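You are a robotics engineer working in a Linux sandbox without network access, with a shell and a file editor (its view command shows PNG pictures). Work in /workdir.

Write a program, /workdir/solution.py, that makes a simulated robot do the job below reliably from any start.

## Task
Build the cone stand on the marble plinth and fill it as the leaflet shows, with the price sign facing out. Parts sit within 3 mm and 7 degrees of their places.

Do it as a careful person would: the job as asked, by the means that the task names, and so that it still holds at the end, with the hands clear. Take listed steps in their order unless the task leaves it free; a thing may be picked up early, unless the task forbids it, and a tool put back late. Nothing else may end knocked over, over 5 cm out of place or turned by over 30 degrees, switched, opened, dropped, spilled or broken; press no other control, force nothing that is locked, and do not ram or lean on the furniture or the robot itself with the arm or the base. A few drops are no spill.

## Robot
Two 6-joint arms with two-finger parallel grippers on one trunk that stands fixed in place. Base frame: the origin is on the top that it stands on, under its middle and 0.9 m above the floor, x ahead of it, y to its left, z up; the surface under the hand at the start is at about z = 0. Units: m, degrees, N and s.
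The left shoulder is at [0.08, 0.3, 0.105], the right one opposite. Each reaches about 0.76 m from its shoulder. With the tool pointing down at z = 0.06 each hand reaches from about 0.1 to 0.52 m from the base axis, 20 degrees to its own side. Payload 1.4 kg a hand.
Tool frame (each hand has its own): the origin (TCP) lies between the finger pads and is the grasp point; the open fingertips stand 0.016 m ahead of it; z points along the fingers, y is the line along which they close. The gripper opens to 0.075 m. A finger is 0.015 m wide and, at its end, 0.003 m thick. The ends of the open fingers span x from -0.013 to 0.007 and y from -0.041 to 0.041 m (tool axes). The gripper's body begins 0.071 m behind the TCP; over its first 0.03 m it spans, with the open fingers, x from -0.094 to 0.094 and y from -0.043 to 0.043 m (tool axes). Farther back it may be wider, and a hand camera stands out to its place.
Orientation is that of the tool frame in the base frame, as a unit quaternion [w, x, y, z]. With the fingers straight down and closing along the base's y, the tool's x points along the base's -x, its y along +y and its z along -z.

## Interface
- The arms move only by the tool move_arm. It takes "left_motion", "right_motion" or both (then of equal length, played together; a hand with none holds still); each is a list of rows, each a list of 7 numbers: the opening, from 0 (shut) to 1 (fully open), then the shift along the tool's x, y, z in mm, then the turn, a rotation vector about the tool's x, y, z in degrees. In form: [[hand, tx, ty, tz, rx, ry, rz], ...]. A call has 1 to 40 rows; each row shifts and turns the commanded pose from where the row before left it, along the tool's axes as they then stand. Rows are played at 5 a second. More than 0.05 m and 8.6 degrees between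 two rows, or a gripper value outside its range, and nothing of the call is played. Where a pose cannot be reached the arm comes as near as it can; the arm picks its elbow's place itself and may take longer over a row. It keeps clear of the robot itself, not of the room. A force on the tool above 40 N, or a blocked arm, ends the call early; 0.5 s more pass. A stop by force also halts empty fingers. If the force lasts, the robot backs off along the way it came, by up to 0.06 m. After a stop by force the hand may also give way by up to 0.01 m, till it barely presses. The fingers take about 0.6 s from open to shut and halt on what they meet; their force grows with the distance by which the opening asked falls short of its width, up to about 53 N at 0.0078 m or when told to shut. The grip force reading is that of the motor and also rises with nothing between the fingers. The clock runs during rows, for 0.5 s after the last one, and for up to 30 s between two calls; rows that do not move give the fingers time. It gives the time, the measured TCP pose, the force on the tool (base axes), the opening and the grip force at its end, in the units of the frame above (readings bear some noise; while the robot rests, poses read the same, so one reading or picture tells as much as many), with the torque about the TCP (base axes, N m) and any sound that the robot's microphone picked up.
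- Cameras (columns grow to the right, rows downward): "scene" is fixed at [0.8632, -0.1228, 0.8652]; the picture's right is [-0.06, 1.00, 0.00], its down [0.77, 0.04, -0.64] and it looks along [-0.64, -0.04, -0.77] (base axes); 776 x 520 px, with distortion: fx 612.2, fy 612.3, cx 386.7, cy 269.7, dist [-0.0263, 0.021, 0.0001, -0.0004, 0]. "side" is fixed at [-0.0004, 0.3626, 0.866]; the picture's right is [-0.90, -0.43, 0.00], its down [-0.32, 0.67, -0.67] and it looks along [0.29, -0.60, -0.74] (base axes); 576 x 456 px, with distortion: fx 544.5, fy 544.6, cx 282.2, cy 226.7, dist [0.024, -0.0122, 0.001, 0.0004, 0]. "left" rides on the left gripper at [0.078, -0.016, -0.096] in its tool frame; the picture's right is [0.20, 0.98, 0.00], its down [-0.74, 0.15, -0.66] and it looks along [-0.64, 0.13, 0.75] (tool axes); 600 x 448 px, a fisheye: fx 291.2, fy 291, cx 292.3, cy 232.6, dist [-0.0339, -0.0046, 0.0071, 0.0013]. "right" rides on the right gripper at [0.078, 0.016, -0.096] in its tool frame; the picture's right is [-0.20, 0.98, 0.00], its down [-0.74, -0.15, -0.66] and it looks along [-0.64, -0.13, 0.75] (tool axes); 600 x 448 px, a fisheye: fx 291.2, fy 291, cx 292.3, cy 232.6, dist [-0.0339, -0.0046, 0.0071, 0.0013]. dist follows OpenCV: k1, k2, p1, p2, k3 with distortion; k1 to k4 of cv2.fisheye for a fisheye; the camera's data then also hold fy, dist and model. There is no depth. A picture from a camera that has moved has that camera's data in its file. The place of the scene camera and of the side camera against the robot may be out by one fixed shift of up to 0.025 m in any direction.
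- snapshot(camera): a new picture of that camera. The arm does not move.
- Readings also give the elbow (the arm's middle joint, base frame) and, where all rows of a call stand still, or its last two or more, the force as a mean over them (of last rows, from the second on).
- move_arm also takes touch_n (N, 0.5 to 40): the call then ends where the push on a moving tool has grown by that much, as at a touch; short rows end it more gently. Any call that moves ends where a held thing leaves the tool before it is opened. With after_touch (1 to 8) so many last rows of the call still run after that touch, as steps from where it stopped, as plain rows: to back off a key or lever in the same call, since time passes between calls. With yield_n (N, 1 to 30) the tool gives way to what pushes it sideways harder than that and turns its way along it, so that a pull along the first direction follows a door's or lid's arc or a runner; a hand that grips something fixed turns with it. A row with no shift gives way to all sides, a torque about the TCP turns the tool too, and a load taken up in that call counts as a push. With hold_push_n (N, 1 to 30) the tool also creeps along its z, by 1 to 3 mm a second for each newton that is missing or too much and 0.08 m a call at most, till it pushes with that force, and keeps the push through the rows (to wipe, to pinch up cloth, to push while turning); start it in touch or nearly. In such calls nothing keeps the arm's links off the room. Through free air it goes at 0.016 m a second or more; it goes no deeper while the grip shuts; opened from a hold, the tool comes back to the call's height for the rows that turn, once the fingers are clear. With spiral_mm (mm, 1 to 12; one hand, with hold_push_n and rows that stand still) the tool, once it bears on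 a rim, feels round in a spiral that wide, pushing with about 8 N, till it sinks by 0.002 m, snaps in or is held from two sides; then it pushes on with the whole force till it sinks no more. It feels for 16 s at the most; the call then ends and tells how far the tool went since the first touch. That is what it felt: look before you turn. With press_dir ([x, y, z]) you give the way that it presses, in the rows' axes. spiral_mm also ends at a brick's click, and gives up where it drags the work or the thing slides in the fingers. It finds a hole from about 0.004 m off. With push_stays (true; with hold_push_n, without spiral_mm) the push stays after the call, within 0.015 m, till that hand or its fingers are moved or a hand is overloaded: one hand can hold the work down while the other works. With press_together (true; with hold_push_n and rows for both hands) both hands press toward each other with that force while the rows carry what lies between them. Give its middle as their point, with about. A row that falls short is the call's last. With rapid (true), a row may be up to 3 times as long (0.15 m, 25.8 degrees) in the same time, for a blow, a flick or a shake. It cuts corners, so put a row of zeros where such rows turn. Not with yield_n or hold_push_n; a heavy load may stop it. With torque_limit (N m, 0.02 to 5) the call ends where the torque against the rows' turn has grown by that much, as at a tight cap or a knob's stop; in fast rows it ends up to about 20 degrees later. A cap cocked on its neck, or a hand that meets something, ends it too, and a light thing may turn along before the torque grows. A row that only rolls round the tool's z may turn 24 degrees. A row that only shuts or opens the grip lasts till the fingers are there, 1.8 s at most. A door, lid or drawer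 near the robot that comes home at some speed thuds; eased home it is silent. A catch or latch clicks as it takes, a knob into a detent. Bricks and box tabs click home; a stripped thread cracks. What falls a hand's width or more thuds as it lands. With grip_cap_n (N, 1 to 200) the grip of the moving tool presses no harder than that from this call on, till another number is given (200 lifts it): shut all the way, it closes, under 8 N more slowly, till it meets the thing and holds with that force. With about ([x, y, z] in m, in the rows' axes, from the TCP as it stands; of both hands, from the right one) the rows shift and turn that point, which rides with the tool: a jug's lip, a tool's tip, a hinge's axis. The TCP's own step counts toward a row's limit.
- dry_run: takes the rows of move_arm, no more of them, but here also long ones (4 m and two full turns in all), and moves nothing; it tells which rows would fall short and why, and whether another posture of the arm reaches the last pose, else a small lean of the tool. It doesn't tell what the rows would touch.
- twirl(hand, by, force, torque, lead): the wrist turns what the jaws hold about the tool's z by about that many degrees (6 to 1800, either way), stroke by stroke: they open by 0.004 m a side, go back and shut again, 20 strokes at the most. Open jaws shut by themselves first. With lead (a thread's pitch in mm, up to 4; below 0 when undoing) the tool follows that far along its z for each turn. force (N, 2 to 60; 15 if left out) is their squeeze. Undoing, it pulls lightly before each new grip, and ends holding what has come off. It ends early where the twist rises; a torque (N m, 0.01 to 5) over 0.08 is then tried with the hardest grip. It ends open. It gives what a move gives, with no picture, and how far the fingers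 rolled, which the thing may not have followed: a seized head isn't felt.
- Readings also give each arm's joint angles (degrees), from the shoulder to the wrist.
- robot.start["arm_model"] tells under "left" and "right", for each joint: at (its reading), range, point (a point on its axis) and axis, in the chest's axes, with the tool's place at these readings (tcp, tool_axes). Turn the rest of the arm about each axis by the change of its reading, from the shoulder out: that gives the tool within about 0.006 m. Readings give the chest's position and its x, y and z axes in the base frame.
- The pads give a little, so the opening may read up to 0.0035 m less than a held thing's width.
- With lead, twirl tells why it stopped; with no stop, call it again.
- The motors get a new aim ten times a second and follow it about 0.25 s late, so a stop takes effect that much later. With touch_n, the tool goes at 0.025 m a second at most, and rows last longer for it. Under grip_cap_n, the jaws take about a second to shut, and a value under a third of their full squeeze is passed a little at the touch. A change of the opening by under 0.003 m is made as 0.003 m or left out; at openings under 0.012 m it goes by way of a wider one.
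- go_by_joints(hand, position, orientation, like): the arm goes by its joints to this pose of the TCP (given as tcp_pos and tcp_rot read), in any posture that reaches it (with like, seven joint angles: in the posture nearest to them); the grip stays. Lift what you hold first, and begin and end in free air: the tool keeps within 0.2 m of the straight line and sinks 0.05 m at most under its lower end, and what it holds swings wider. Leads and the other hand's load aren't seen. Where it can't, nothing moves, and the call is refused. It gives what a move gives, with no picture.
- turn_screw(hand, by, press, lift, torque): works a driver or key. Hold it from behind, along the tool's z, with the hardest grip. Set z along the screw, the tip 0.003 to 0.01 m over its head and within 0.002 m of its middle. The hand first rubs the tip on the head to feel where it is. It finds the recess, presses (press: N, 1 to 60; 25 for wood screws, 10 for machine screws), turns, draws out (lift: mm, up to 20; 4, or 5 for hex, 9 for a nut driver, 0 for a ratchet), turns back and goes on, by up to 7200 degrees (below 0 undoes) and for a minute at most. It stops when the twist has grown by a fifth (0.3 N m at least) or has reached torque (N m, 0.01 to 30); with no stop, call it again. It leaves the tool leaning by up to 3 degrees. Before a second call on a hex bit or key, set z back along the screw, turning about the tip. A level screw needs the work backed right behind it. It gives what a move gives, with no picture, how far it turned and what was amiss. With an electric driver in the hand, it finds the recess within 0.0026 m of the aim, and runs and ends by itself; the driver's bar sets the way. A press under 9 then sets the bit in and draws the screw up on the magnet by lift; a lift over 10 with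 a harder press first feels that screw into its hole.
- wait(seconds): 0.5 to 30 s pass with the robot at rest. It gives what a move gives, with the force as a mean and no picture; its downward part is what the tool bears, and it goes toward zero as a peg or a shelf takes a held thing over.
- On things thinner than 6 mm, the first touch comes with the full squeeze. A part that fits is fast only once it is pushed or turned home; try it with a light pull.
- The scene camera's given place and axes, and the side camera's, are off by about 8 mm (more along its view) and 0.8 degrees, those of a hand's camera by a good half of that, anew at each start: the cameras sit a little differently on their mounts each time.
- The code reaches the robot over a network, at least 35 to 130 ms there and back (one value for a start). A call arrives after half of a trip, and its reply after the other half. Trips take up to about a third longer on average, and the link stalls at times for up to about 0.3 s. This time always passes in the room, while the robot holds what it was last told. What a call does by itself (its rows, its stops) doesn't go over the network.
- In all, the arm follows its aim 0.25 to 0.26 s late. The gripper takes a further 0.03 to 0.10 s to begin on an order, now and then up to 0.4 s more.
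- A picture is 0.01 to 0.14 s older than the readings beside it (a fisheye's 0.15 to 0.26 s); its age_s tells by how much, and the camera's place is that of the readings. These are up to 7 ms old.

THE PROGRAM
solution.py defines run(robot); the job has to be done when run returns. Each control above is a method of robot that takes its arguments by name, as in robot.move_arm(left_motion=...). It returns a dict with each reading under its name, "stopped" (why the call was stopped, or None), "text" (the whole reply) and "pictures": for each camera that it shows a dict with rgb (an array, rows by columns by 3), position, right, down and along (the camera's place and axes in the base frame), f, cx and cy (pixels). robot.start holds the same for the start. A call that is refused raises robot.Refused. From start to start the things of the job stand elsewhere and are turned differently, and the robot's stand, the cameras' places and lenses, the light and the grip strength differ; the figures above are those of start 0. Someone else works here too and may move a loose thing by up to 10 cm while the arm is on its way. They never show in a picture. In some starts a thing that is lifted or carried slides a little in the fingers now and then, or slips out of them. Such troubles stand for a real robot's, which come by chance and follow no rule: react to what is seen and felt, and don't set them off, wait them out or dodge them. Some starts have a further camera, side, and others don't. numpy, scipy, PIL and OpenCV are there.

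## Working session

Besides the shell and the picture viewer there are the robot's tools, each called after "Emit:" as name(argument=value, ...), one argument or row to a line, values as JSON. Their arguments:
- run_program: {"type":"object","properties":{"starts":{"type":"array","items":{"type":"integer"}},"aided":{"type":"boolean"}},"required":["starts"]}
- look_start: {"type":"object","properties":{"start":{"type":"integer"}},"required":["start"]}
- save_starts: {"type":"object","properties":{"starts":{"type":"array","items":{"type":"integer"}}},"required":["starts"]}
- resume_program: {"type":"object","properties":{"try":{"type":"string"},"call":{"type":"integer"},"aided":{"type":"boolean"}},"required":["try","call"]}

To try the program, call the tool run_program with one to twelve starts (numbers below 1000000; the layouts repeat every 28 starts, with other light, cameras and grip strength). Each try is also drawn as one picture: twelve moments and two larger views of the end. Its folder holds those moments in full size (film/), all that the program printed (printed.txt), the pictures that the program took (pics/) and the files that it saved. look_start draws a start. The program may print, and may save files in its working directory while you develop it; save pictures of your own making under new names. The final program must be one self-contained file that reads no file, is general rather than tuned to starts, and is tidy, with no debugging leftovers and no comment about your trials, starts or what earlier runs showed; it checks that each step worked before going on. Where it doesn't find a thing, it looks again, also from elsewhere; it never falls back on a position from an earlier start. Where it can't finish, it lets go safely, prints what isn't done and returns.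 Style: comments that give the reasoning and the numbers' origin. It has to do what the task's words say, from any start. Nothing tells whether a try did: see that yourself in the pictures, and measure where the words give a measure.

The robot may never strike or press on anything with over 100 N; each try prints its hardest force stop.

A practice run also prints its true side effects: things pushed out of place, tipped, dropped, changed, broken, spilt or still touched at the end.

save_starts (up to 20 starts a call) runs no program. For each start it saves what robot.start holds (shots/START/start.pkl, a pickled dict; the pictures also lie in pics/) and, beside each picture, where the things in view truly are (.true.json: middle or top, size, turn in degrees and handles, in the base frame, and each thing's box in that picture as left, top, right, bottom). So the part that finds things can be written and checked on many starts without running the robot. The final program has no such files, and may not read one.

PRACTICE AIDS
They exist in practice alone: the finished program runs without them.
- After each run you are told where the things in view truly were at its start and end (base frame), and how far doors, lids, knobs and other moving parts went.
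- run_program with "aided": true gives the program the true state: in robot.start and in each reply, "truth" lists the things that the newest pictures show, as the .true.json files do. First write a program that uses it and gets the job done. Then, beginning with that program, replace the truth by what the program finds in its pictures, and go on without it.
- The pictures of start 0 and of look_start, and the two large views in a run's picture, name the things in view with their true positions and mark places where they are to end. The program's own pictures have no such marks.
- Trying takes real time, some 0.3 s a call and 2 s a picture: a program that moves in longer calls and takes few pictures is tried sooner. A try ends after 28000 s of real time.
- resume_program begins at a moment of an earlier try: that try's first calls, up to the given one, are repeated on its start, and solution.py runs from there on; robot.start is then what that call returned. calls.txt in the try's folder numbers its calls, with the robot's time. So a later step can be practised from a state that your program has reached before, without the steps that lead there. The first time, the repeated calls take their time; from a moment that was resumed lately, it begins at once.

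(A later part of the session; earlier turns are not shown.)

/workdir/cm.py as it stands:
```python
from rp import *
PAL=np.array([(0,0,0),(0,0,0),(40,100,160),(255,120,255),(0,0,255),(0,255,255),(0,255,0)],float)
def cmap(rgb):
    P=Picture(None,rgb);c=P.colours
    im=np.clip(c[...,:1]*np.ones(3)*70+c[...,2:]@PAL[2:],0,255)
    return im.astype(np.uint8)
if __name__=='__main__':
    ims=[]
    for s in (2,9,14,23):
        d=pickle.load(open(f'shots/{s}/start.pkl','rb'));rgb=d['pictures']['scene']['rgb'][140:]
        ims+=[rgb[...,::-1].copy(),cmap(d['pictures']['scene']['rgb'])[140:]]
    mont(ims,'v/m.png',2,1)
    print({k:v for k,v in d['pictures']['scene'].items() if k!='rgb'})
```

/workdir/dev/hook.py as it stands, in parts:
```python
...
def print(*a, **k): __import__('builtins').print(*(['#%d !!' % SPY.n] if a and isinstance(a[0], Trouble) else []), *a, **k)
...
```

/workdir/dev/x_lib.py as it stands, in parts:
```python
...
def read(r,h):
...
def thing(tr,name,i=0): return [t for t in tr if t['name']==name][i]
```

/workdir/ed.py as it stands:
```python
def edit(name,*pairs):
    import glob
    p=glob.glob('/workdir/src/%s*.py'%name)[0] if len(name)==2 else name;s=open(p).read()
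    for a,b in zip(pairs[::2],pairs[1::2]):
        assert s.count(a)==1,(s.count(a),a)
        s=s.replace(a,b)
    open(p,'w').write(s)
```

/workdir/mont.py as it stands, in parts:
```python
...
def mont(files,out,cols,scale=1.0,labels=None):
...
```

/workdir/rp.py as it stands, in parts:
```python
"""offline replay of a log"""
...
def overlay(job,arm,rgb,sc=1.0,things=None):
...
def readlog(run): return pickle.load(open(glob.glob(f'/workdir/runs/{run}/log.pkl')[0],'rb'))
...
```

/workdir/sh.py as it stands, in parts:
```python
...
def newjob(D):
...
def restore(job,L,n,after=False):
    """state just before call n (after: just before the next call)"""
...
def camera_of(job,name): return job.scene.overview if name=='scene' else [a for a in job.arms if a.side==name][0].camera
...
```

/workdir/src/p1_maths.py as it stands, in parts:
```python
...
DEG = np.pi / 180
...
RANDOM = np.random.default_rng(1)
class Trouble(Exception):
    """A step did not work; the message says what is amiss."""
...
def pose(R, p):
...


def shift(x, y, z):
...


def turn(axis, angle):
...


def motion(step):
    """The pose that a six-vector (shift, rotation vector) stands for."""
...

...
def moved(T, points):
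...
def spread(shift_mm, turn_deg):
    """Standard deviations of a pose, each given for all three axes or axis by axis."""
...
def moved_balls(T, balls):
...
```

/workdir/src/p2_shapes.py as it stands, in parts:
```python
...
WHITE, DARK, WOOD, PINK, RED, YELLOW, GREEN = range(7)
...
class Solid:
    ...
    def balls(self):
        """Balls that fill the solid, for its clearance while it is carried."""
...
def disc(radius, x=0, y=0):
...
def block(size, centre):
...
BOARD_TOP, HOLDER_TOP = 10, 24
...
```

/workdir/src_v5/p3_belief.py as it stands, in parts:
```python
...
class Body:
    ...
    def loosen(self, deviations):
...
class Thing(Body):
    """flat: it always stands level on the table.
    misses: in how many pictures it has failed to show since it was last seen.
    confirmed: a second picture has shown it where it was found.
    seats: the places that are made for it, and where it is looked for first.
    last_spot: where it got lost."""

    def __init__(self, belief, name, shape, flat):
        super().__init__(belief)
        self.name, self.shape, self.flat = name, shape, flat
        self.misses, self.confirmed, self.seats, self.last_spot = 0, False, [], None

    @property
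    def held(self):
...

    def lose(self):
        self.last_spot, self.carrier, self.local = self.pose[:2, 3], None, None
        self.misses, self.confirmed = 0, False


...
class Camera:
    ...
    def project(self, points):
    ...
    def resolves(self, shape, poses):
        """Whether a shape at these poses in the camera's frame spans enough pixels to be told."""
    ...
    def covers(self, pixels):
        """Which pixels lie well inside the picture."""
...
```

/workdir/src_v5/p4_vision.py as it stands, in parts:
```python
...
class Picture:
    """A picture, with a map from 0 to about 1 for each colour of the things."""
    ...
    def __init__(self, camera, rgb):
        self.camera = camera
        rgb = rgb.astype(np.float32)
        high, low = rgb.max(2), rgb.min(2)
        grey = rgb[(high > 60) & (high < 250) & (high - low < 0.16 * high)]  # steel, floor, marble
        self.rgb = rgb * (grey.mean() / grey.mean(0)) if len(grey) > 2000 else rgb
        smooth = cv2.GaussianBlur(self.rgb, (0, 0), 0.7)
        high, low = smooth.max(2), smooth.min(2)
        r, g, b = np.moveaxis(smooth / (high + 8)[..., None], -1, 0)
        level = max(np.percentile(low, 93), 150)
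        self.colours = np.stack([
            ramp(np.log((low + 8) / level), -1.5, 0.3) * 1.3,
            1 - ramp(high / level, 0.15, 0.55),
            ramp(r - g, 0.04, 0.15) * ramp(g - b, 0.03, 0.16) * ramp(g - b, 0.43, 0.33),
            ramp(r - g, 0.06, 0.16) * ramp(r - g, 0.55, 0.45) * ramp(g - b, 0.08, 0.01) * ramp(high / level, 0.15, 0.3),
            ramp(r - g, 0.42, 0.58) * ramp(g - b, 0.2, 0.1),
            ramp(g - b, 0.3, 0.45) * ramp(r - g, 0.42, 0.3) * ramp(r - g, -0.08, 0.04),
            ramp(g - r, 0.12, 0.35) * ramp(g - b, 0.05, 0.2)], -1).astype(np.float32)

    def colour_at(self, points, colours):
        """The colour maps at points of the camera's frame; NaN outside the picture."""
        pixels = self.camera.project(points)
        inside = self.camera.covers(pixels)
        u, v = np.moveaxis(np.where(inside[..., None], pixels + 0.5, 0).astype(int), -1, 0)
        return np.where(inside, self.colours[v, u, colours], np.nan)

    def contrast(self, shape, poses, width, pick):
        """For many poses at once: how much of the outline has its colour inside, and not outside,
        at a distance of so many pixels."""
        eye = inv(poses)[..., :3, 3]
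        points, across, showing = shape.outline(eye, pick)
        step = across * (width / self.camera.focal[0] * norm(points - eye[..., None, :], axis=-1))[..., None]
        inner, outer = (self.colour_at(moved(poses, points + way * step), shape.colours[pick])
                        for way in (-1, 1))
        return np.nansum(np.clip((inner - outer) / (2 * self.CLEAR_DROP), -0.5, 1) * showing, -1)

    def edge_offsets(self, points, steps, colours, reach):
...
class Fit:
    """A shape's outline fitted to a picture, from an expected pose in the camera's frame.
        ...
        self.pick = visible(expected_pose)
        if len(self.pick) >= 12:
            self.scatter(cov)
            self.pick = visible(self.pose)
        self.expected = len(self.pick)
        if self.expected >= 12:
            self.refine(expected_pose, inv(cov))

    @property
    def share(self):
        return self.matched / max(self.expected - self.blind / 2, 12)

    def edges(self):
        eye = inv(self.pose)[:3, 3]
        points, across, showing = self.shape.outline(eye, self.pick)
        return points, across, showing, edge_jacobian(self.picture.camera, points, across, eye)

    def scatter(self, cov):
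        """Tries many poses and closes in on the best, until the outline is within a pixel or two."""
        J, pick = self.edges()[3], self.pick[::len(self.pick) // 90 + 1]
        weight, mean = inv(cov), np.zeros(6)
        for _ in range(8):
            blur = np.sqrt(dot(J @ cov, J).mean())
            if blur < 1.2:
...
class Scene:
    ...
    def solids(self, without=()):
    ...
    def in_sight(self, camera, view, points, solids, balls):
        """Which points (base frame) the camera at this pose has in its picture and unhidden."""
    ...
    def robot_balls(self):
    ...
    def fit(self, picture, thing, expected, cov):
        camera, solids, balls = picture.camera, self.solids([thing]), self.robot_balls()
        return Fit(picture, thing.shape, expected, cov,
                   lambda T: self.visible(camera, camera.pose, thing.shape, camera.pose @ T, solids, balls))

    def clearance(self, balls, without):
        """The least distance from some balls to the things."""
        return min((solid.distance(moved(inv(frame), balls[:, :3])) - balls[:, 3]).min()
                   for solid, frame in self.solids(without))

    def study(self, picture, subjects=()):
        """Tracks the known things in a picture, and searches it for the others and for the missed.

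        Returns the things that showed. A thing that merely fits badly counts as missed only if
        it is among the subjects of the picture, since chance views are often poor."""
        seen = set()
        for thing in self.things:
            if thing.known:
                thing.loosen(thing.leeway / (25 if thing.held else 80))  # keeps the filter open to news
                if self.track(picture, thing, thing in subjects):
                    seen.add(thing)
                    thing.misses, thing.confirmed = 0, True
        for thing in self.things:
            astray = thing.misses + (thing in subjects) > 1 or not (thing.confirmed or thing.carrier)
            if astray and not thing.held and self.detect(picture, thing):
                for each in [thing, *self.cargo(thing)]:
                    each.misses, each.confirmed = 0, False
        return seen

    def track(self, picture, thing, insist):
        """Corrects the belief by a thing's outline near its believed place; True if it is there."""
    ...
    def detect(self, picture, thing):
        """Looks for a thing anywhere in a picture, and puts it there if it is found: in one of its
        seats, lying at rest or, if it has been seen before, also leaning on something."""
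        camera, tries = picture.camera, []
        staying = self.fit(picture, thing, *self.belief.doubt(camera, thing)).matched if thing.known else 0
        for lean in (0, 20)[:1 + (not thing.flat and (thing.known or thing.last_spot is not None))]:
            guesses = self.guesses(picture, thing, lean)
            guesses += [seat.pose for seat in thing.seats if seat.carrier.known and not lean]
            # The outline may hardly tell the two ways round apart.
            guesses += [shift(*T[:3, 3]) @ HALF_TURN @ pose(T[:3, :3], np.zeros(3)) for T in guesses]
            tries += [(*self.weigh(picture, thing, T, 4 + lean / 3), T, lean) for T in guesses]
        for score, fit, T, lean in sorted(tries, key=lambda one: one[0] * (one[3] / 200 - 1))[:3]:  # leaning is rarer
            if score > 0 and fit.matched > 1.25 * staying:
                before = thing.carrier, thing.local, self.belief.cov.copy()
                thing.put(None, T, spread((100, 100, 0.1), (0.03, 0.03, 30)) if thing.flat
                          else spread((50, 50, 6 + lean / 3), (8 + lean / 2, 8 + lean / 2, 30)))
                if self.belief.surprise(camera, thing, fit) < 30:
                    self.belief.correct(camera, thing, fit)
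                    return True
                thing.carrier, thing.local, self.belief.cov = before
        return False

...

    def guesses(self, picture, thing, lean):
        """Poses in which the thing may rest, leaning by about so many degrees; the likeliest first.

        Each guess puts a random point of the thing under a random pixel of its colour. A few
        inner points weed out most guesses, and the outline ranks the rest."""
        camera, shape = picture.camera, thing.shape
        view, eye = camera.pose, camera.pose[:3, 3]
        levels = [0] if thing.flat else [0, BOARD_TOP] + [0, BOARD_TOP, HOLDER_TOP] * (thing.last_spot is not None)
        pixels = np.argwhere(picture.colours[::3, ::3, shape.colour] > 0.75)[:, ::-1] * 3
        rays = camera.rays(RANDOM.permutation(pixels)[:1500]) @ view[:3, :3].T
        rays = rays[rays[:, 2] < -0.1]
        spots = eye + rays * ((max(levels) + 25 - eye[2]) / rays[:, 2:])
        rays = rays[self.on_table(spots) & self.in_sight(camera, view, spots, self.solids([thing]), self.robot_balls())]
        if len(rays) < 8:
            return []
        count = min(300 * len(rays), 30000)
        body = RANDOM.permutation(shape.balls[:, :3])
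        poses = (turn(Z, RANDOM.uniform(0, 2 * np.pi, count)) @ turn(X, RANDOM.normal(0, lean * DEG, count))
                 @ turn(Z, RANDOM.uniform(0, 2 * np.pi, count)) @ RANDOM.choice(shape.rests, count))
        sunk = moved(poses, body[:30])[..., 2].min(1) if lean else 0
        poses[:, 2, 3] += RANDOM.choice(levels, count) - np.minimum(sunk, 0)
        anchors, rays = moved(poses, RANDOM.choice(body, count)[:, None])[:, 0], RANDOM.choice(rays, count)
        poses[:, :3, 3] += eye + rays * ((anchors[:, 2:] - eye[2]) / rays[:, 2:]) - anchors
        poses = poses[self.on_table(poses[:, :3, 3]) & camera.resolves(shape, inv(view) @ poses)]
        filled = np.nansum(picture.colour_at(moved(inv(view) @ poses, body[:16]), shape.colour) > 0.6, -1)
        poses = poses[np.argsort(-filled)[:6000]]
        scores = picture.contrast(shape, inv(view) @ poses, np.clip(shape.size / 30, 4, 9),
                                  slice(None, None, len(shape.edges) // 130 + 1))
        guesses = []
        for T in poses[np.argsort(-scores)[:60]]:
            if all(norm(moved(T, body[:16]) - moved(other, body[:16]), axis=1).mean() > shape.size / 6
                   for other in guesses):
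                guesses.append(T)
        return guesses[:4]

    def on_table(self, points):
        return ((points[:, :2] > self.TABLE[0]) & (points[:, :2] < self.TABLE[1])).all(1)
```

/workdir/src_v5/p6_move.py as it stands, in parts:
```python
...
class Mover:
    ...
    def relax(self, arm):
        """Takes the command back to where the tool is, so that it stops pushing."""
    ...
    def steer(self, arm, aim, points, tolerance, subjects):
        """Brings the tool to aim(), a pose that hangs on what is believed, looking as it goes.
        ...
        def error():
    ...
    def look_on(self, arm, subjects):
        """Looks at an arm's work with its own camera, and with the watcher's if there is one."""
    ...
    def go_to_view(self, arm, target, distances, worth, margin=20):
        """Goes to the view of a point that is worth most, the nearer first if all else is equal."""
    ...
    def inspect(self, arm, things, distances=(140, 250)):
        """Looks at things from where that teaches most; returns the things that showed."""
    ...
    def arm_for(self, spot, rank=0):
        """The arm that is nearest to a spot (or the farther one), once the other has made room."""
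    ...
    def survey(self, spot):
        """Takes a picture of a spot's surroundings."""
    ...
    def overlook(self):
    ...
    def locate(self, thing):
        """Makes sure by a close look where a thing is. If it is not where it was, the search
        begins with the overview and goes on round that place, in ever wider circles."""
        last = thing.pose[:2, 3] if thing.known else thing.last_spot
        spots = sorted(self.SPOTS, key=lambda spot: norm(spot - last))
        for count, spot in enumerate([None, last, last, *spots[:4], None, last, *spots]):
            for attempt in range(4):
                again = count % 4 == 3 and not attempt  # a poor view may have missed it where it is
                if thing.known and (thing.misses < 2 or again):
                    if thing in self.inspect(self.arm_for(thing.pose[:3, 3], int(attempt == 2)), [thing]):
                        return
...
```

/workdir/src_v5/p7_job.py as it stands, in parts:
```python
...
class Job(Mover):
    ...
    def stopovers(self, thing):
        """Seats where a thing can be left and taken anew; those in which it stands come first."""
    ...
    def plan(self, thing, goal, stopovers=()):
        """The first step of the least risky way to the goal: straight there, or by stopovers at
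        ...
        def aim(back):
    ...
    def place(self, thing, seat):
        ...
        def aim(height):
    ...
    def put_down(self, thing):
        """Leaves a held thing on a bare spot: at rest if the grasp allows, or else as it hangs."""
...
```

View /workdir/v/m.png

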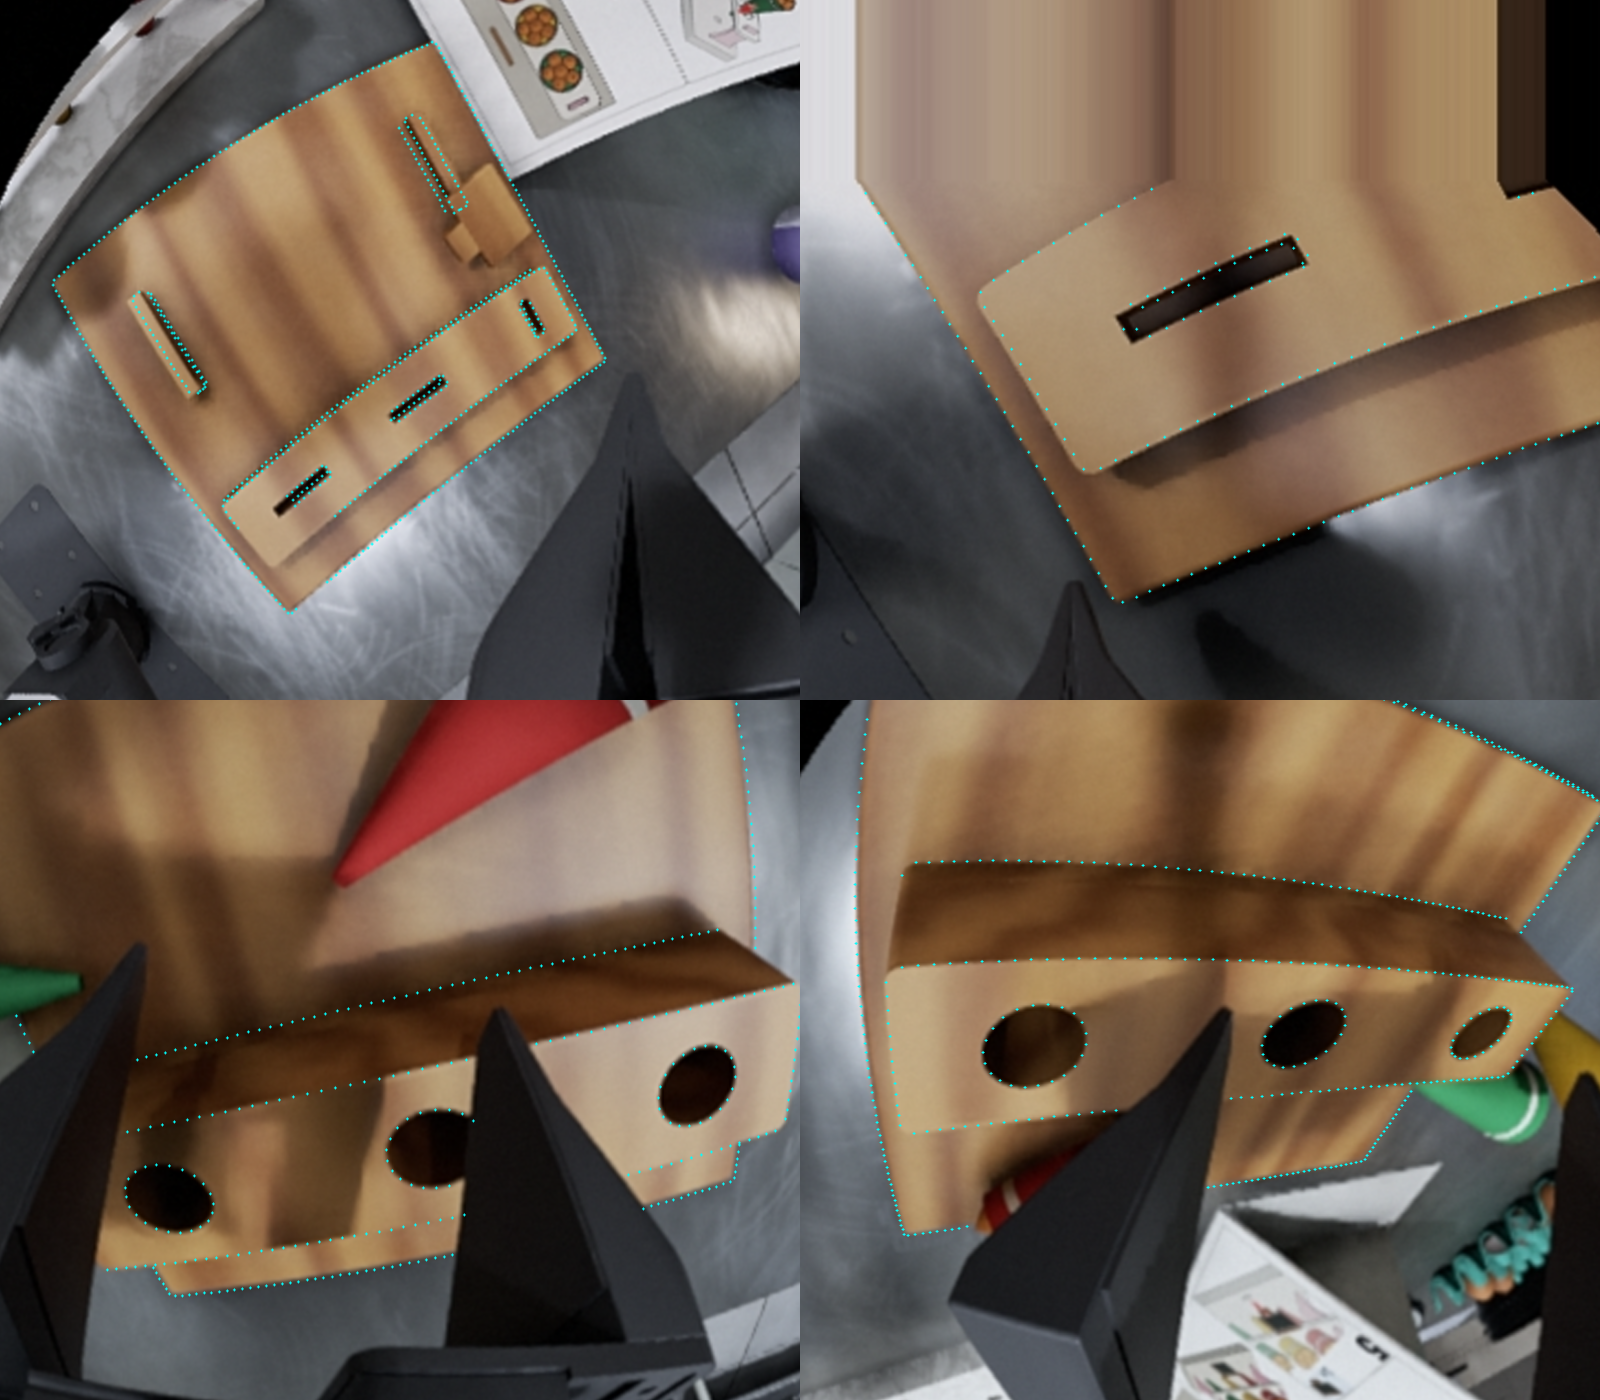

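```bash
cd /workdir; export OMP_NUM_THREADS=1 OPENBLAS_NUM_THREADS=1; python - <<'E'
from ed import edit
edit('p4','''        self.camera = camera
        rgb = rgb.astype(np.float32)
''','''        self.camera, self.claimed, self.to_crease = camera, None, None
        rgb = rgb.astype(np.float32)
''',
'''    def colour_at(self, points, colours):
        """The colour maps at points of the camera's frame; NaN outside the picture."""
        pixels = self.camera.project(points)
        inside = self.camera.covers(pixels)
        u, v = np.moveaxis(np.where(inside[..., None], pixels + 0.5, 0).astype(int), -1, 0)
        return np.where(inside, self.colours[v, u, colours], np.nan)
''','''    def without(self, points):
        """A copy for finding a thing on its own colour, as wood on wood. Other things claim the
        edges through these points of the camera's frame. All other creases count as edges: changes
        of shade that are steeper over 1 px than over 3 px, unlike wood grain and soft shadows."""
        other, claimed = copy.copy(self), np.zeros(self.rgb.shape[:2], np.uint8)
        radii = 2 + self.camera.focal[0] / norm(points, axis=1)  # 2 px and 1 mm
        for pixel, radius in zip(np.rint(self.camera.project(points)).astype(int).tolist(), radii):
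            cv2.circle(claimed, pixel, round(radius), 1, -1)
        shade = np.log(norm(self.rgb, axis=2) + 60)
        fine, coarse = (np.hypot(*np.gradient(cv2.GaussianBlur(shade, (0, 0), blur))) for blur in (0.7, 2.5))
        other.claimed = claimed
        other.to_crease = cv2.distanceTransform(claimed | (fine - 1.2 * coarse < 0.014), cv2.DIST_L2, 3)
        return other

    def index(self, points):
        """The rows and columns at points of the camera's frame, and which are inside the picture."""
        pixels = self.camera.project(points)
        inside = self.camera.covers(pixels)
        u, v = np.moveaxis(np.where(inside[..., None], pixels + 0.5, 0).astype(int), -1, 0)
        return v, u, inside

    def colour_at(self, points, colours):
        """The colour maps at points of the camera's frame; NaN outside the picture."""
        v, u, inside = self.index(points)
        return np.where(inside, self.colours[v, u, colours], np.nan)
''',
'''        return np.nansum(np.clip((inner - outer) / (2 * self.CLEAR_DROP), -0.5, 1) * showing, -1)
''','''        scores = np.clip((inner - outer) / (2 * self.CLEAR_DROP), -0.5, 1)
        if self.claimed is not None:
            at = self.index(moved(poses, points))[:2]
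            creased = np.clip(1 - self.to_crease[at] / width, 0, 1)
            scores = np.where(inner > 0.5, np.maximum(scores * ~self.claimed[at].astype(bool), creased), scores)
        return np.nansum(scores * showing, -1)
''',
'''        camera, solids, balls = picture.camera, self.solids([thing]), self.robot_balls()
        return Fit(picture, thing.shape, expected, cov,
                   lambda T: self.visible(camera, camera.pose, thing.shape, camera.pose @ T, solids, balls))
''','''        camera, solids, balls = picture.camera, self.solids([thing]), self.robot_balls()

        def visible(T):
            pick = self.visible(camera, camera.pose, thing.shape, camera.pose @ T, solids, balls)
            if picture.claimed is None:
                return pick
            return pick[picture.claimed[picture.index(moved(T, thing.shape.edges[pick, :3]))[:2]] == 0]

        return Fit(picture, thing.shape, expected, cov, visible)

    def sifted(self, picture, thing):
        """The picture without the other things' edges, for a loose part of the boards' or the plinth's colour."""
        if thing.flat or thing.shape.colour not in (WOOD, WHITE):
            return picture
        camera = picture.camera
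        points = np.vstack([np.zeros((0, 3))] + [moved(other.pose, other.shape.creases) for other in self.things
                                                 if other.is_sure and other is not thing])
        shown = self.in_sight(camera, camera.pose, points, self.solids([thing]), self.robot_balls())
        return picture.without(moved(inv(camera.pose), points[shown]))
''',
'''                if self.track(picture, thing, thing in subjects):
''','''                if self.track(picture if thing.carrier else self.sifted(picture, thing), thing, thing in subjects):
''',
'''self.detect(picture, thing):
                for each''','''self.detect(self.sifted(picture, thing), thing):
                for each''',
'''        pixels = np.argwhere(picture.colours[::3, ::3, shape.colour] > 0.75)[:, ::-1] * 3
''','''        likely = picture.colours[..., shape.colour] > 0.75
        if picture.claimed is not None:
            likely &= picture.to_crease < 6
        pixels = np.argwhere(likely[::3, ::3])[:, ::-1] * 3
''')
E
cat > t29.py <<'E'
"""detection of a dropped plate: run thing ref_n n..."""
from sh import *
run,name=sys.argv[1:3];D=readlog(run);L=D['log'];job=newjob(D);S=job.scene;t=[t for t in S.things if t.name.startswith(name)][0];ims=[]
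for n in map(int,sys.argv[3:]):
    e=L[n-1];c=e['kw']['camera'];cam=camera_of(job,c);rgb=e['r']['pictures'][c]['rgb'];P=Picture(cam,rgb);out=[]
    for k in range(3):
        restore(job,L,n,False)
        if t.known: t.lose()
        t.last_spot=np.array([380,250.]);t.misses,t.confirmed=0,False
        for o in S.things[:4]: S.track(P,o,False)
        t0=time.time();Q=S.sifted(P,t);t1=time.time()
        fs=[];w=S.weigh
        def weigh(*a):
            r=w(*a);fs.append(r);return r
        S.weigh=weigh;ok=S.detect(Q,t);del S.weigh
        print(n,'det',ok and t.pose[:3,3],ok and t.pose[:3,1].round(2).tolist(),['%d/%d'%(f.matched,f.expected) for s,f in fs if f],'%.1f+%.1fs'%(t1-t0,time.time()-t1))
    im=overlay(job,type('A',(),dict(camera=cam)),rgb,1.3,[t]);ims.append(im)
    if Q.claimed is not None: ims.append(cv2.resize(np.dstack([Q.claimed*255,(Q.to_crease<.5)*np.uint8(255),(Q.colours[...,t.shape.colour]*150).astype(np.uint8)]),im.shape[1::-1]))
mont(ims,'v/m.png',2 if len(ims)<7 else 4)
E
python t29.py 013_start232 price 404 406 409
```

```text
404 det False False [] 0.4+1.4s
404 det [436.3 307.7  11.1] [-0.3, -0.42, 0.86] ['43/45'] 0.2+1.6s
404 det False False [] 0.3+1.5s
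406 det False False [] 0.1+1.9s
406 det [ 409.9 -251.5   33.3] [0.16, -0.41, 0.9] ['68/82', '54/65'] 0.1+1.9s
406 det [ 409.6 -251.5   33.6] [0.1, -0.41, 0.9] ['46/59', '58/71', '50/62'] 0.1+2.1s
409 det False False [] 0.3+1.8s
409 det False False [] 0.3+2.5s
409 det False False [] 0.4+2.2s
```

View /workdir/v/m.png

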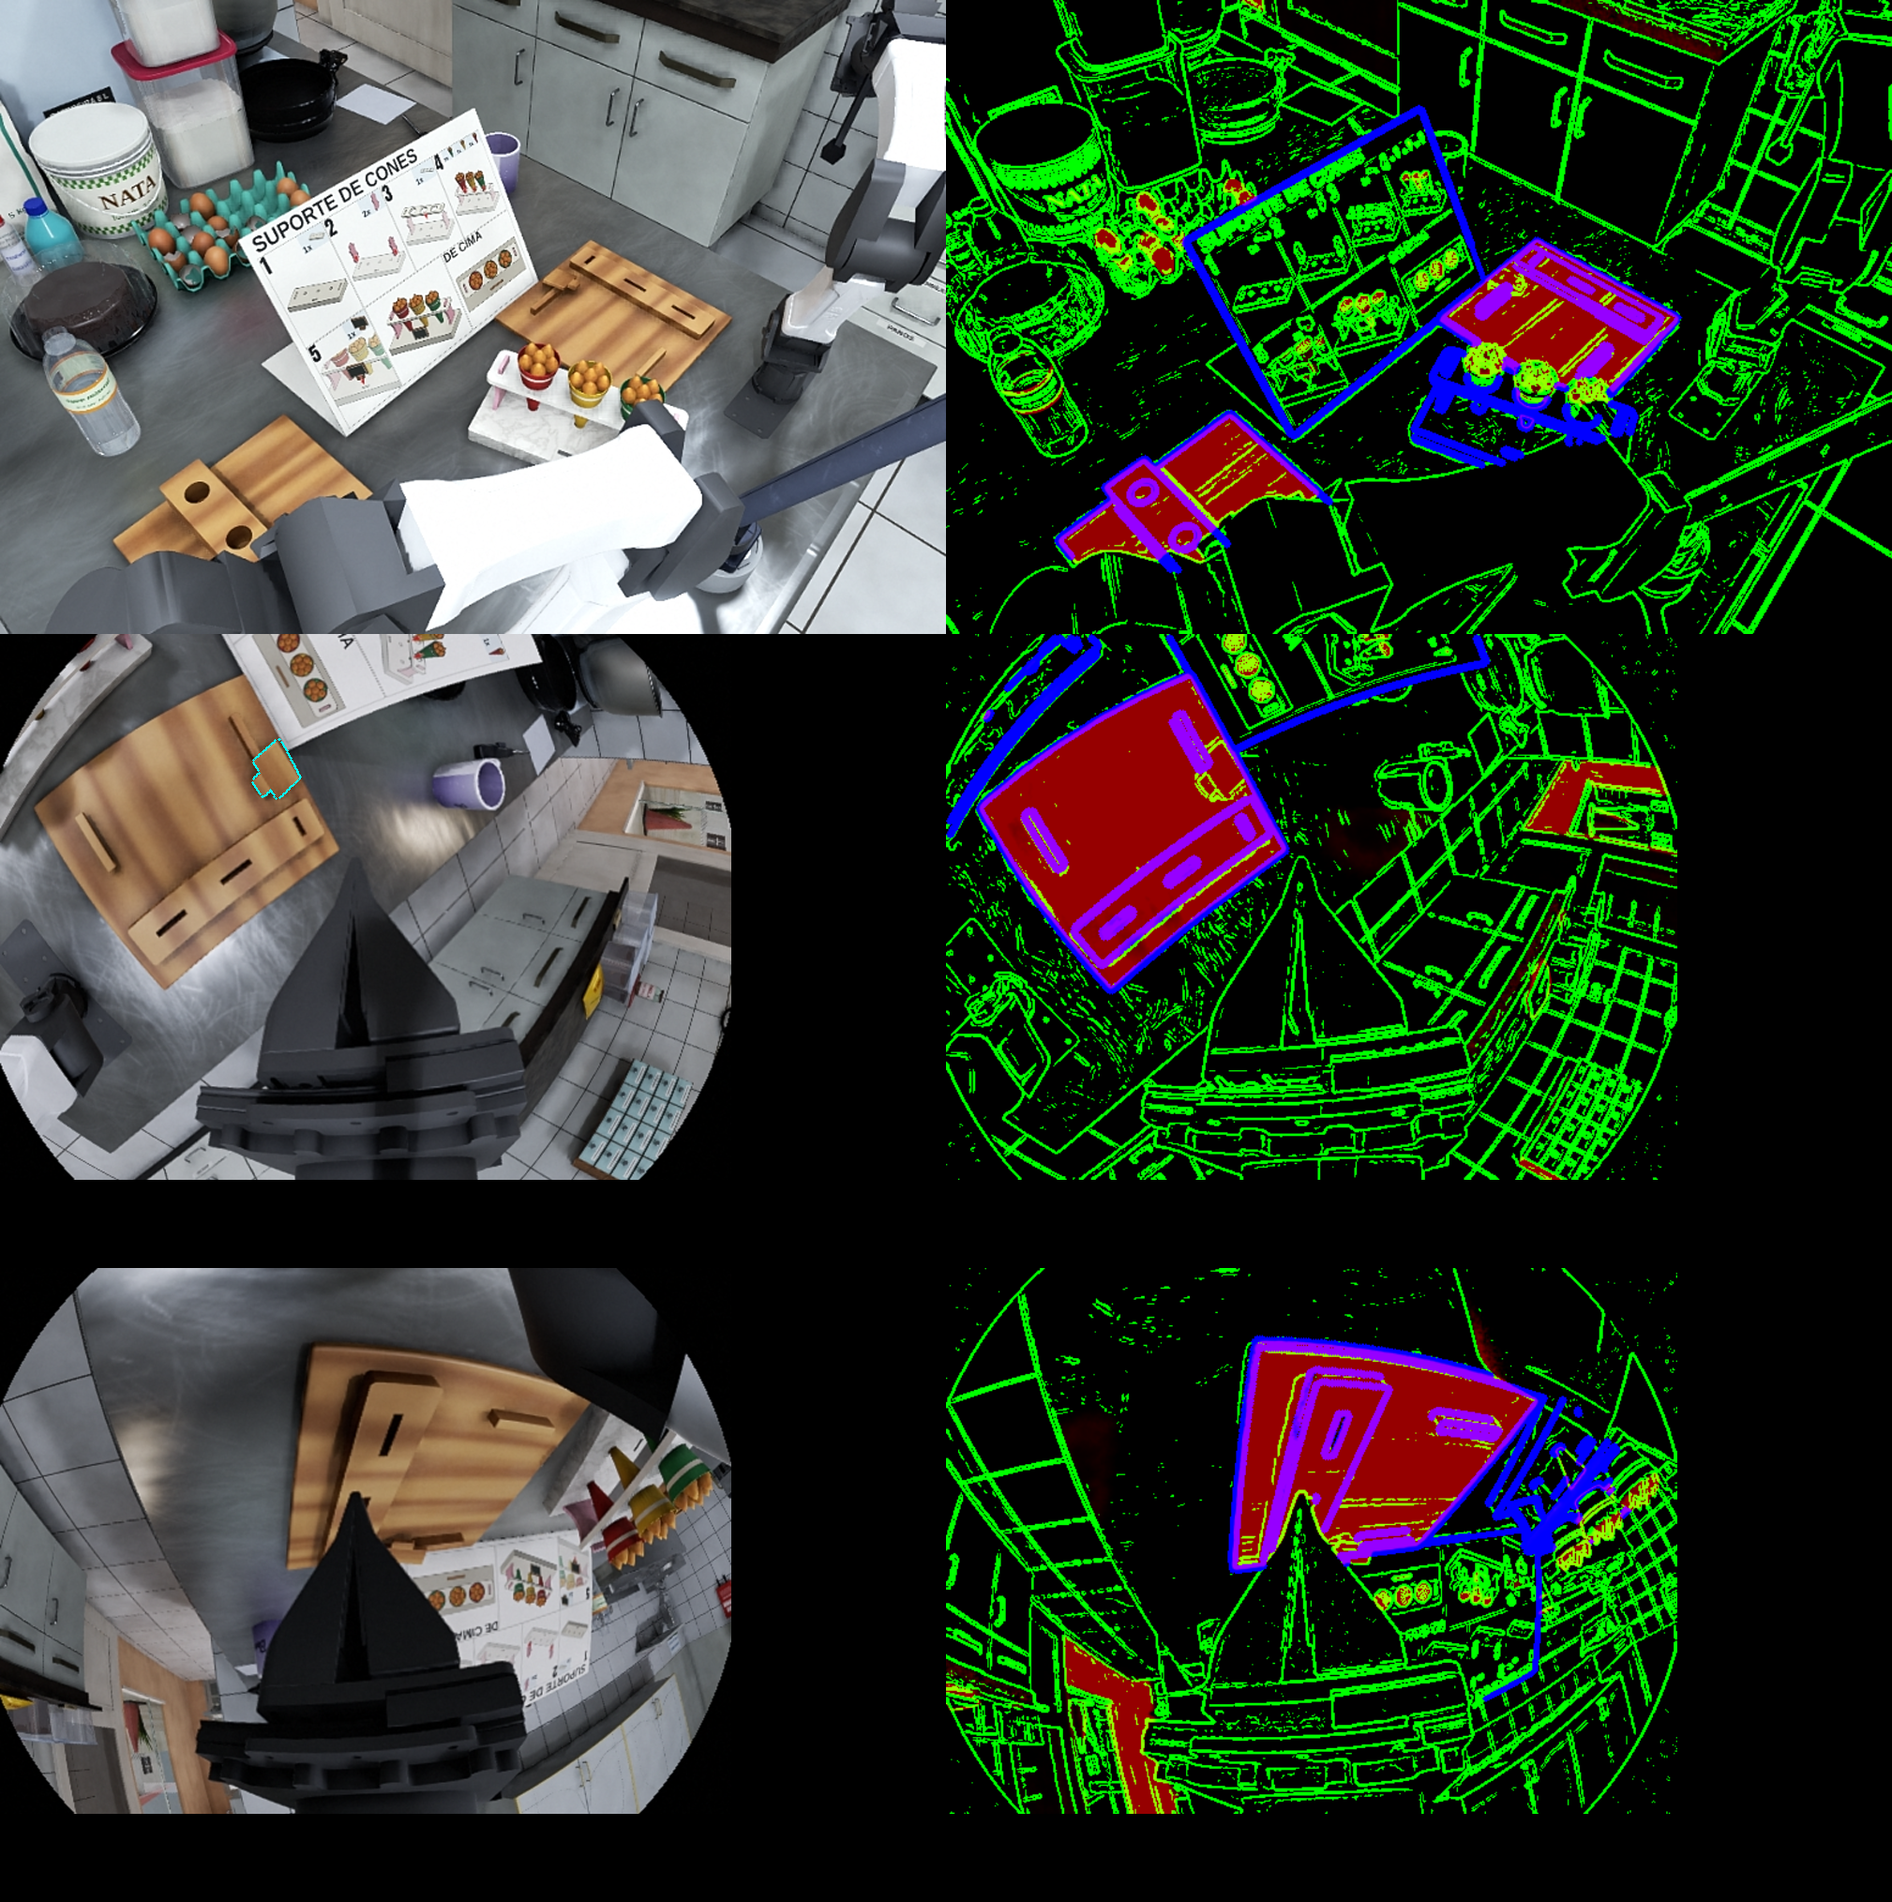

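```bash
cd /workdir; export OMP_NUM_THREADS=1 OPENBLAS_NUM_THREADS=1; python - <<'E'
import re
from ed import edit
s=open('src/p4_vision.py').read()
a=s.index('    def guesses(self')
s=s[:a]+'''    def guesses(self, picture, thing, lean):
        """Poses in which the thing may rest, leaning by about so many degrees; the likeliest first.

        Each guess puts a random point of the thing under a random pixel of its colour, most of
        them near where it last was. A few inner points weed out most guesses, the outline ranks
        the rest, and the best are varied once more."""
        camera, shape, last = picture.camera, thing.shape, thing.last_place
        view, eye = camera.pose, camera.pose[:3, 3]
        levels = [0] if thing.flat else [0, BOARD_TOP] + [0, BOARD_TOP, HOLDER_TOP] * (last is not None)
        likely = picture.colours[..., shape.colour] > 0.75
        if picture.claimed is not None:
            likely &= picture.to_crease < 6
        pixels = np.argwhere(likely[::3, ::3])[:, ::-1] * 3
        rays = camera.rays(RANDOM.permutation(pixels)[:1500]) @ view[:3, :3].T
        rays = rays[rays[:, 2] < -0.1]
        spots = eye + rays * ((max(levels) + 25 - eye[2]) / rays[:, 2:])
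        free = self.on_table(spots, last) & self.in_sight(camera, view, spots, self.solids([thing]), self.robot_balls())
        if free.sum() < 8:
            return []
        odds = free * (1 if last is None else 0.03 + np.exp(-(norm(spots[:, :2] - last, axis=1) / 170) ** 2))
        count = min(300 * free.sum(), 30000)
        body = RANDOM.permutation(shape.balls[:, :3])
        poses = (turn(Z, RANDOM.uniform(0, 2 * np.pi, count)) @ turn(X, RANDOM.normal(0, lean * DEG, count))
                 @ turn(Z, RANDOM.uniform(0, 2 * np.pi, count)) @ RANDOM.choice(shape.rests, count))
        sunk = moved(poses, body[:30])[..., 2].min(1) if lean else 0
        poses[:, 2, 3] += RANDOM.choice(levels, count) - np.minimum(sunk, 0)
        anchors = moved(poses, RANDOM.choice(body, count)[:, None])[:, 0]
        rays = RANDOM.choice(rays, count, p=odds / odds.sum())
        poses[:, :3, 3] += eye + rays * ((anchors[:, 2:] - eye[2]) / rays[:, 2:]) - anchors
        poses = poses[self.on_table(poses[:, :3, 3], last) & camera.resolves(shape, inv(view) @ poses)]
        filled = np.nansum(picture.colour_at(moved(inv(view) @ poses, body[:16]), shape.colour) > 0.6, -1)
        poses = poses[np.argsort(-filled)[:6000]]
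        width, pick = np.clip(shape.size / 30, 4, 9), slice(None, None, len(shape.edges) // 130 + 1)
        poses = poses[np.argsort(-picture.contrast(shape, inv(view) @ poses, width, pick))[:100]]
        if lean:
            poses = np.repeat(poses, 25, 0) @ motion(RANDOM.normal(0, spread(2, 500 / shape.size), (25 * len(poses), 6)))
            poses = poses[np.argsort(-picture.contrast(shape, inv(view) @ poses, 0.7 * width, pick))[:150]]
        guesses = []
        for T in poses:
            if all(norm(moved(T, body[:16]) - moved(other, body[:16]), axis=1).mean() > shape.size / 6
                   for other in guesses):
                guesses.append(T)
        return guesses[:4]

    def on_table(self, points, last):
        """Which points are where things are laid out, or within a push and a roll of a last place."""
        inside = ((points[:, :2] > self.TABLE[0]) & (points[:, :2] < self.TABLE[1])).all(1)
        return inside if last is None else inside | (norm(points[:, :2] - last, axis=1) < 200)
'''
open('src/p4_vision.py','w').write(s)
edit('p4',"(not thing.flat and (thing.known or thing.last_spot is not None))]","(not thing.flat and thing.last_place is not None)]")
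edit('p3','''    last_spot: where it got lost."""''','''    last_spot: where it was when it was last relied on, if it has gone astray since."""''',
'''    def lose(self):
        self.last_spot, self.carrier, self.local = self.pose[:2, 3], None, None
''','''    @property
    def last_place(self):
        """Where a search should begin; None for a thing that has never been seen for sure."""
        return self.pose[:2, 3] if self.known and (self.confirmed or self.carrier) else self.last_spot

    def lose(self):
        self.last_spot, self.carrier, self.local = self.last_place, None, None
''')
edit('p4','''                before = thing.carrier, thing.local, self.belief.cov.copy()
''','''                before = thing.carrier, thing.local, self.belief.cov.copy()
                thing.last_spot = thing.last_place
''')
edit('p6',"        last = thing.pose[:2, 3] if thing.known else thing.last_spot\n","        last = thing.pose[:2, 3] if thing.last_place is None else thing.last_place\n")
E
sed -i "s/t.last_spot=np.array(\[380,250.\]);t.misses/t.last_spot=LAST;t.misses/; s/^for n in map(int,sys.argv\[3:\]):/LAST=[e['things'][t.name][2][:2,3] for e in L[:int(sys.argv[3])] if 'things' in e and t.name in e['things']][-1];print(LAST)\nfor n in map(int,sys.argv[4:]):/; s/for k in range(3)/for k in range(5)/" t29.py; python t29.py 013_start232 price 401 404 406 409
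```

```text
[ 379.2 -249.5]
404 det False False [] 0.4+1.5s
404 det False False [] 0.3+1.2s
404 det False False [] 0.3+1.4s
404 det False False [] 0.3+1.1s
404 det False False [] 0.2+1.5s
406 det [ 416.7 -250.7   16.9] [0.0, -0.39, 0.92] ['49/61', '47/59', '51/63'] 0.1+2.4s
406 det [ 411.2 -251.6   29.6] [0.14, -0.4, 0.9] ['61/74'] 0.1+2.2s
406 det False False [] 0.1+2.2s
406 det [ 409.8 -251.4   33.8] [0.07, -0.42, 0.9] ['55/67'] 0.1+2.3s
406 det [ 407.8 -251.4   37.8] [0.14, -0.42, 0.89] ['62/70', '54/68'] 0.1+2.2s
409 det False False [] 0.4+2.1s
409 det False False [] 0.4+2.4s
409 det False False [] 0.4+2.1s
409 det False False [] 0.3+2.3s
409 det False False [] 0.4+2.2s
```

```bash
cd /workdir; export OMP_NUM_THREADS=1 OPENBLAS_NUM_THREADS=1; python - <<'E'
from ed import edit
edit('p6','''    def steer(self, arm, aim, points, tolerance, subjects):
''','''    def steer(self, arm, aim, points, tolerance, subjects, slack=0):
''','''        Returns the things that the last pictures showed."""
''','''        A hand that is held up is near enough within the slack. Returns the things that the last
        pictures showed."""
''','''                    self.relax(arm)
                    raise Trouble(f'the {arm.side} hand is held up''','''                    self.relax(arm)
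                    if error() < slack:
                        return self.look_on(arm, subjects)
                    raise Trouble(f'the {arm.side} hand is held up''',
'''    def survey(self, spot):
        """Takes a picture of a spot's surroundings."""
        arm = self.arm_for(spot)
        patch = np.c_[np.vstack([disc(radius, *spot)[::4] for radius in (50, 110, 170)]), np.full(48, 30)]
        if self.go_to_view(arm, np.r_[spot, 20], (260, 400),
''','''    def survey(self, spot, radius=170):
        """Takes a picture of a spot's surroundings."""
        arm = self.arm_for(spot)
        patch = np.c_[np.vstack([disc(share * radius, *spot)[::4] for share in (0.3, 0.65, 1)]), np.full(48, 30)]
        if self.go_to_view(arm, np.r_[spot, 20], (1.5 * radius, 2.3 * radius),
''',
'''        """Makes sure by a close look where a thing is. If it is not where it was, the search
        begins with the overview and goes on round that place, in ever wider circles."""
''','''        """Makes sure by a close look where a thing is; a new find takes two. If it is not where it
        was, the search begins with the overview and goes on round that place, in ever wider circles."""
''',
'''        spots = sorted(self.SPOTS, key=lambda spot: norm(spot - last))
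        for count, spot in enumerate([None, last, last, *spots[:4], None, last, *spots]):
            for attempt in range(4):
                again = count % 4 == 3 and not attempt  # a poor view may have missed it where it is
                if thing.known and (thing.misses < 2 or again):
                    if thing in self.inspect(self.arm_for(thing.pose[:3, 3], int(attempt == 2)), [thing]):
                        return
            thing.misses = max(thing.misses, 2)
            self.overlook() if spot is None else self.survey(spot)
''','''        near = [None, (last, 170), (last, 120), *((spot, 120) for spot in disc(90, *last)[::16])]
        far = [(spot, 170) for spot in sorted(self.SPOTS, key=lambda spot: norm(spot - last))]
        for count, patch in enumerate(near + far[:4] + near + far):
            for attempt in range(5):
                again = count % 4 == 3 and not attempt  # a poor view may have missed it where it is
                if thing.known and (thing.misses < 2 or again):
                    new = not thing.confirmed
                    if thing in self.inspect(self.arm_for(thing.pose[:3, 3], int(attempt == 3)), [thing]) and not new:
                        return
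            thing.misses = max(thing.misses, 2)
            self.survey(*patch) if patch else self.overlook()
''')
edit('p7','''                self.scene.keep_out = [block((200, 2000, 230), (740, 0, 115))]
                return
''','''                return self.fence()
''',
'''    def calibrate(self):''','''    def fence(self, bay=(0, 0)):
        """Keeps the arms off the far side, whose jars and bottles are not modelled. A part that
        has got there shows a free patch, so there may be a bay round it, just big enough for the fingers."""
        x, y = bay
        fronts = (self.FAR_SIDE, y - 1085, 2000), (max(self.FAR_SIDE, x + 70), y, 170), (self.FAR_SIDE, y + 1085, 2000)
        self.scene.keep_out = [block((300, width, 230), (front + 150, middle, 115)) for front, middle, width in fronts]

    def calibrate(self):''',
'''    CONE_GRIP = 14''','''    FAR_SIDE = 640  # the x from which the kitchen's other things stand
    CONE_GRIP = 14''',
'''            if best.risk < least + 1''','''            if best.risk <= least + 1''',
'''            for back, tolerance in ((25, 2), (0, 1.2)):
                self.steer(arm, lambda: aim(back), tips, tolerance, [thing])
''','''            self.steer(arm, lambda: aim(25), tips, 2, [thing])
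            self.steer(arm, lambda: aim(0), tips, 1.2, [thing], slack=7)  # a finger may touch what the thing lies by
''',
'''        held = [arm.held for arm in self.arms if arm.held]
        if held:
            return held[0]
''','''        for part in self.goals:
            if part.held or not part.known:  # a lost part may lie anywhere, so nothing else can go on
                return part
''',
'''                if thing.held:
                    self.put_down(thing)
                raise Trouble(f'no good grasp''','''                if thing.held:
                    self.put_down(thing)
                else:
                    self.fence(thing.pose[:2, 3])
                    thing.loosen(thing.leeway)  # it may not lie quite as it seemed to
                raise Trouble(f'no good grasp''')
E
cat > t30.py <<'E'
"""plan for the far cone of 237"""
from sh import *
D=readlog('013_start237');L=D['log'];job=newjob(D);S=job.scene
restore(job,L,347,True);t=job.cones[0];print(t.pose[:3,3],t.pose[:3,2])
for dx in (0,20,40,60):
  for yaw in (0,45,90,180,270):
    restore(job,L,347,True);t.local=shift(dx,0,0)@shift(*t.local[:3,3])@turn(Z,yaw*DEG)@pose(t.local[:3,:3],np.zeros(3))
    if S.clearance(moved_balls(t.pose,t.shape.balls),[t])<0: continue
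    job.fence(t.pose[:2,3]);t0=time.time()
    st=job.plan(t,job.goals[t],job.stopovers(t));print(dx,yaw,'%.1f'%st.risk,st.arm.side,st.tool[:3,2],t.shape.grasps.tools[st.grasp][:3,3],'%.0fs'%(time.time()-t0))
E
python t30.py
```

```text
[651.9  60.5  18.5] [ 0.2 -0.9  0.2]
0 0 7.1 left [ 0.6 -0.5 -0.6] [10.8  0.  37.8] 9s
0 45 11.2 left [ 0.6 -0.3 -0.7] [10.8  0.  -6.2] 3s
0 90 19.9 left [ 0.7 -0.3 -0.6] [ 10.8  -0.  -26.2] 3s
0 180 7.4 left [ 0.5 -0.2 -0.8] [10.8  0.  40.2] 2s
0 270 24.2 left [ 0.6 -0.6 -0.5] [10.8  0.  50.2] 2s
20 0 5.6 left [ 0.6 -0.5 -0.6] [10.8  0.  27.8] 3s
20 45 9.4 left [ 0.7 -0.1 -0.7] [ 10.8  -0.  -26.2] 3s
20 90 19.7 left [ 0.9  0.  -0.5] [ 8.8  0.  35.2] 8s
20 180 13.0 left [ 0.7 -0.2 -0.7] [10.8  0.  50.2] 3s
20 270 inf right [ 0.9  0.2 -0.2] [ 0.  0. 47.] 2s
40 0 16.4 left [ 0.7 -0.4 -0.5] [10.8  0.  37.8] 2s
40 45 inf right [-0.8  0.5 -0.2] [ 0.  0. 47.] 2s
40 90 inf right [-0.9 -0.2 -0.2] [ 0.  0. 47.] 1s
40 180 14.5 left [ 0.7 -0.2 -0.7] [10.8  0.  50.2] 5s
40 270 inf right [ 0.9  0.2 -0.2] [ 0.  0. 47.] 2s
60 0 23.0 left [ 0.8 -0.2 -0.6] [12.1  0.  -3.2] 3s
60 45 inf right [-0.8  0.5 -0.2] [ 0.  0. 47.] 1s
60 90 inf right [-0.9 -0.2 -0.2] [ 0.  0. 47.] 1s
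60 180 26.8 left [ 0.7 -0.2 -0.7] [10.8  0.  50.2] 5s
60 270 29.8 left [ 0.9  0.1 -0.4] [ 3.2  0.  56.1] 30s
```

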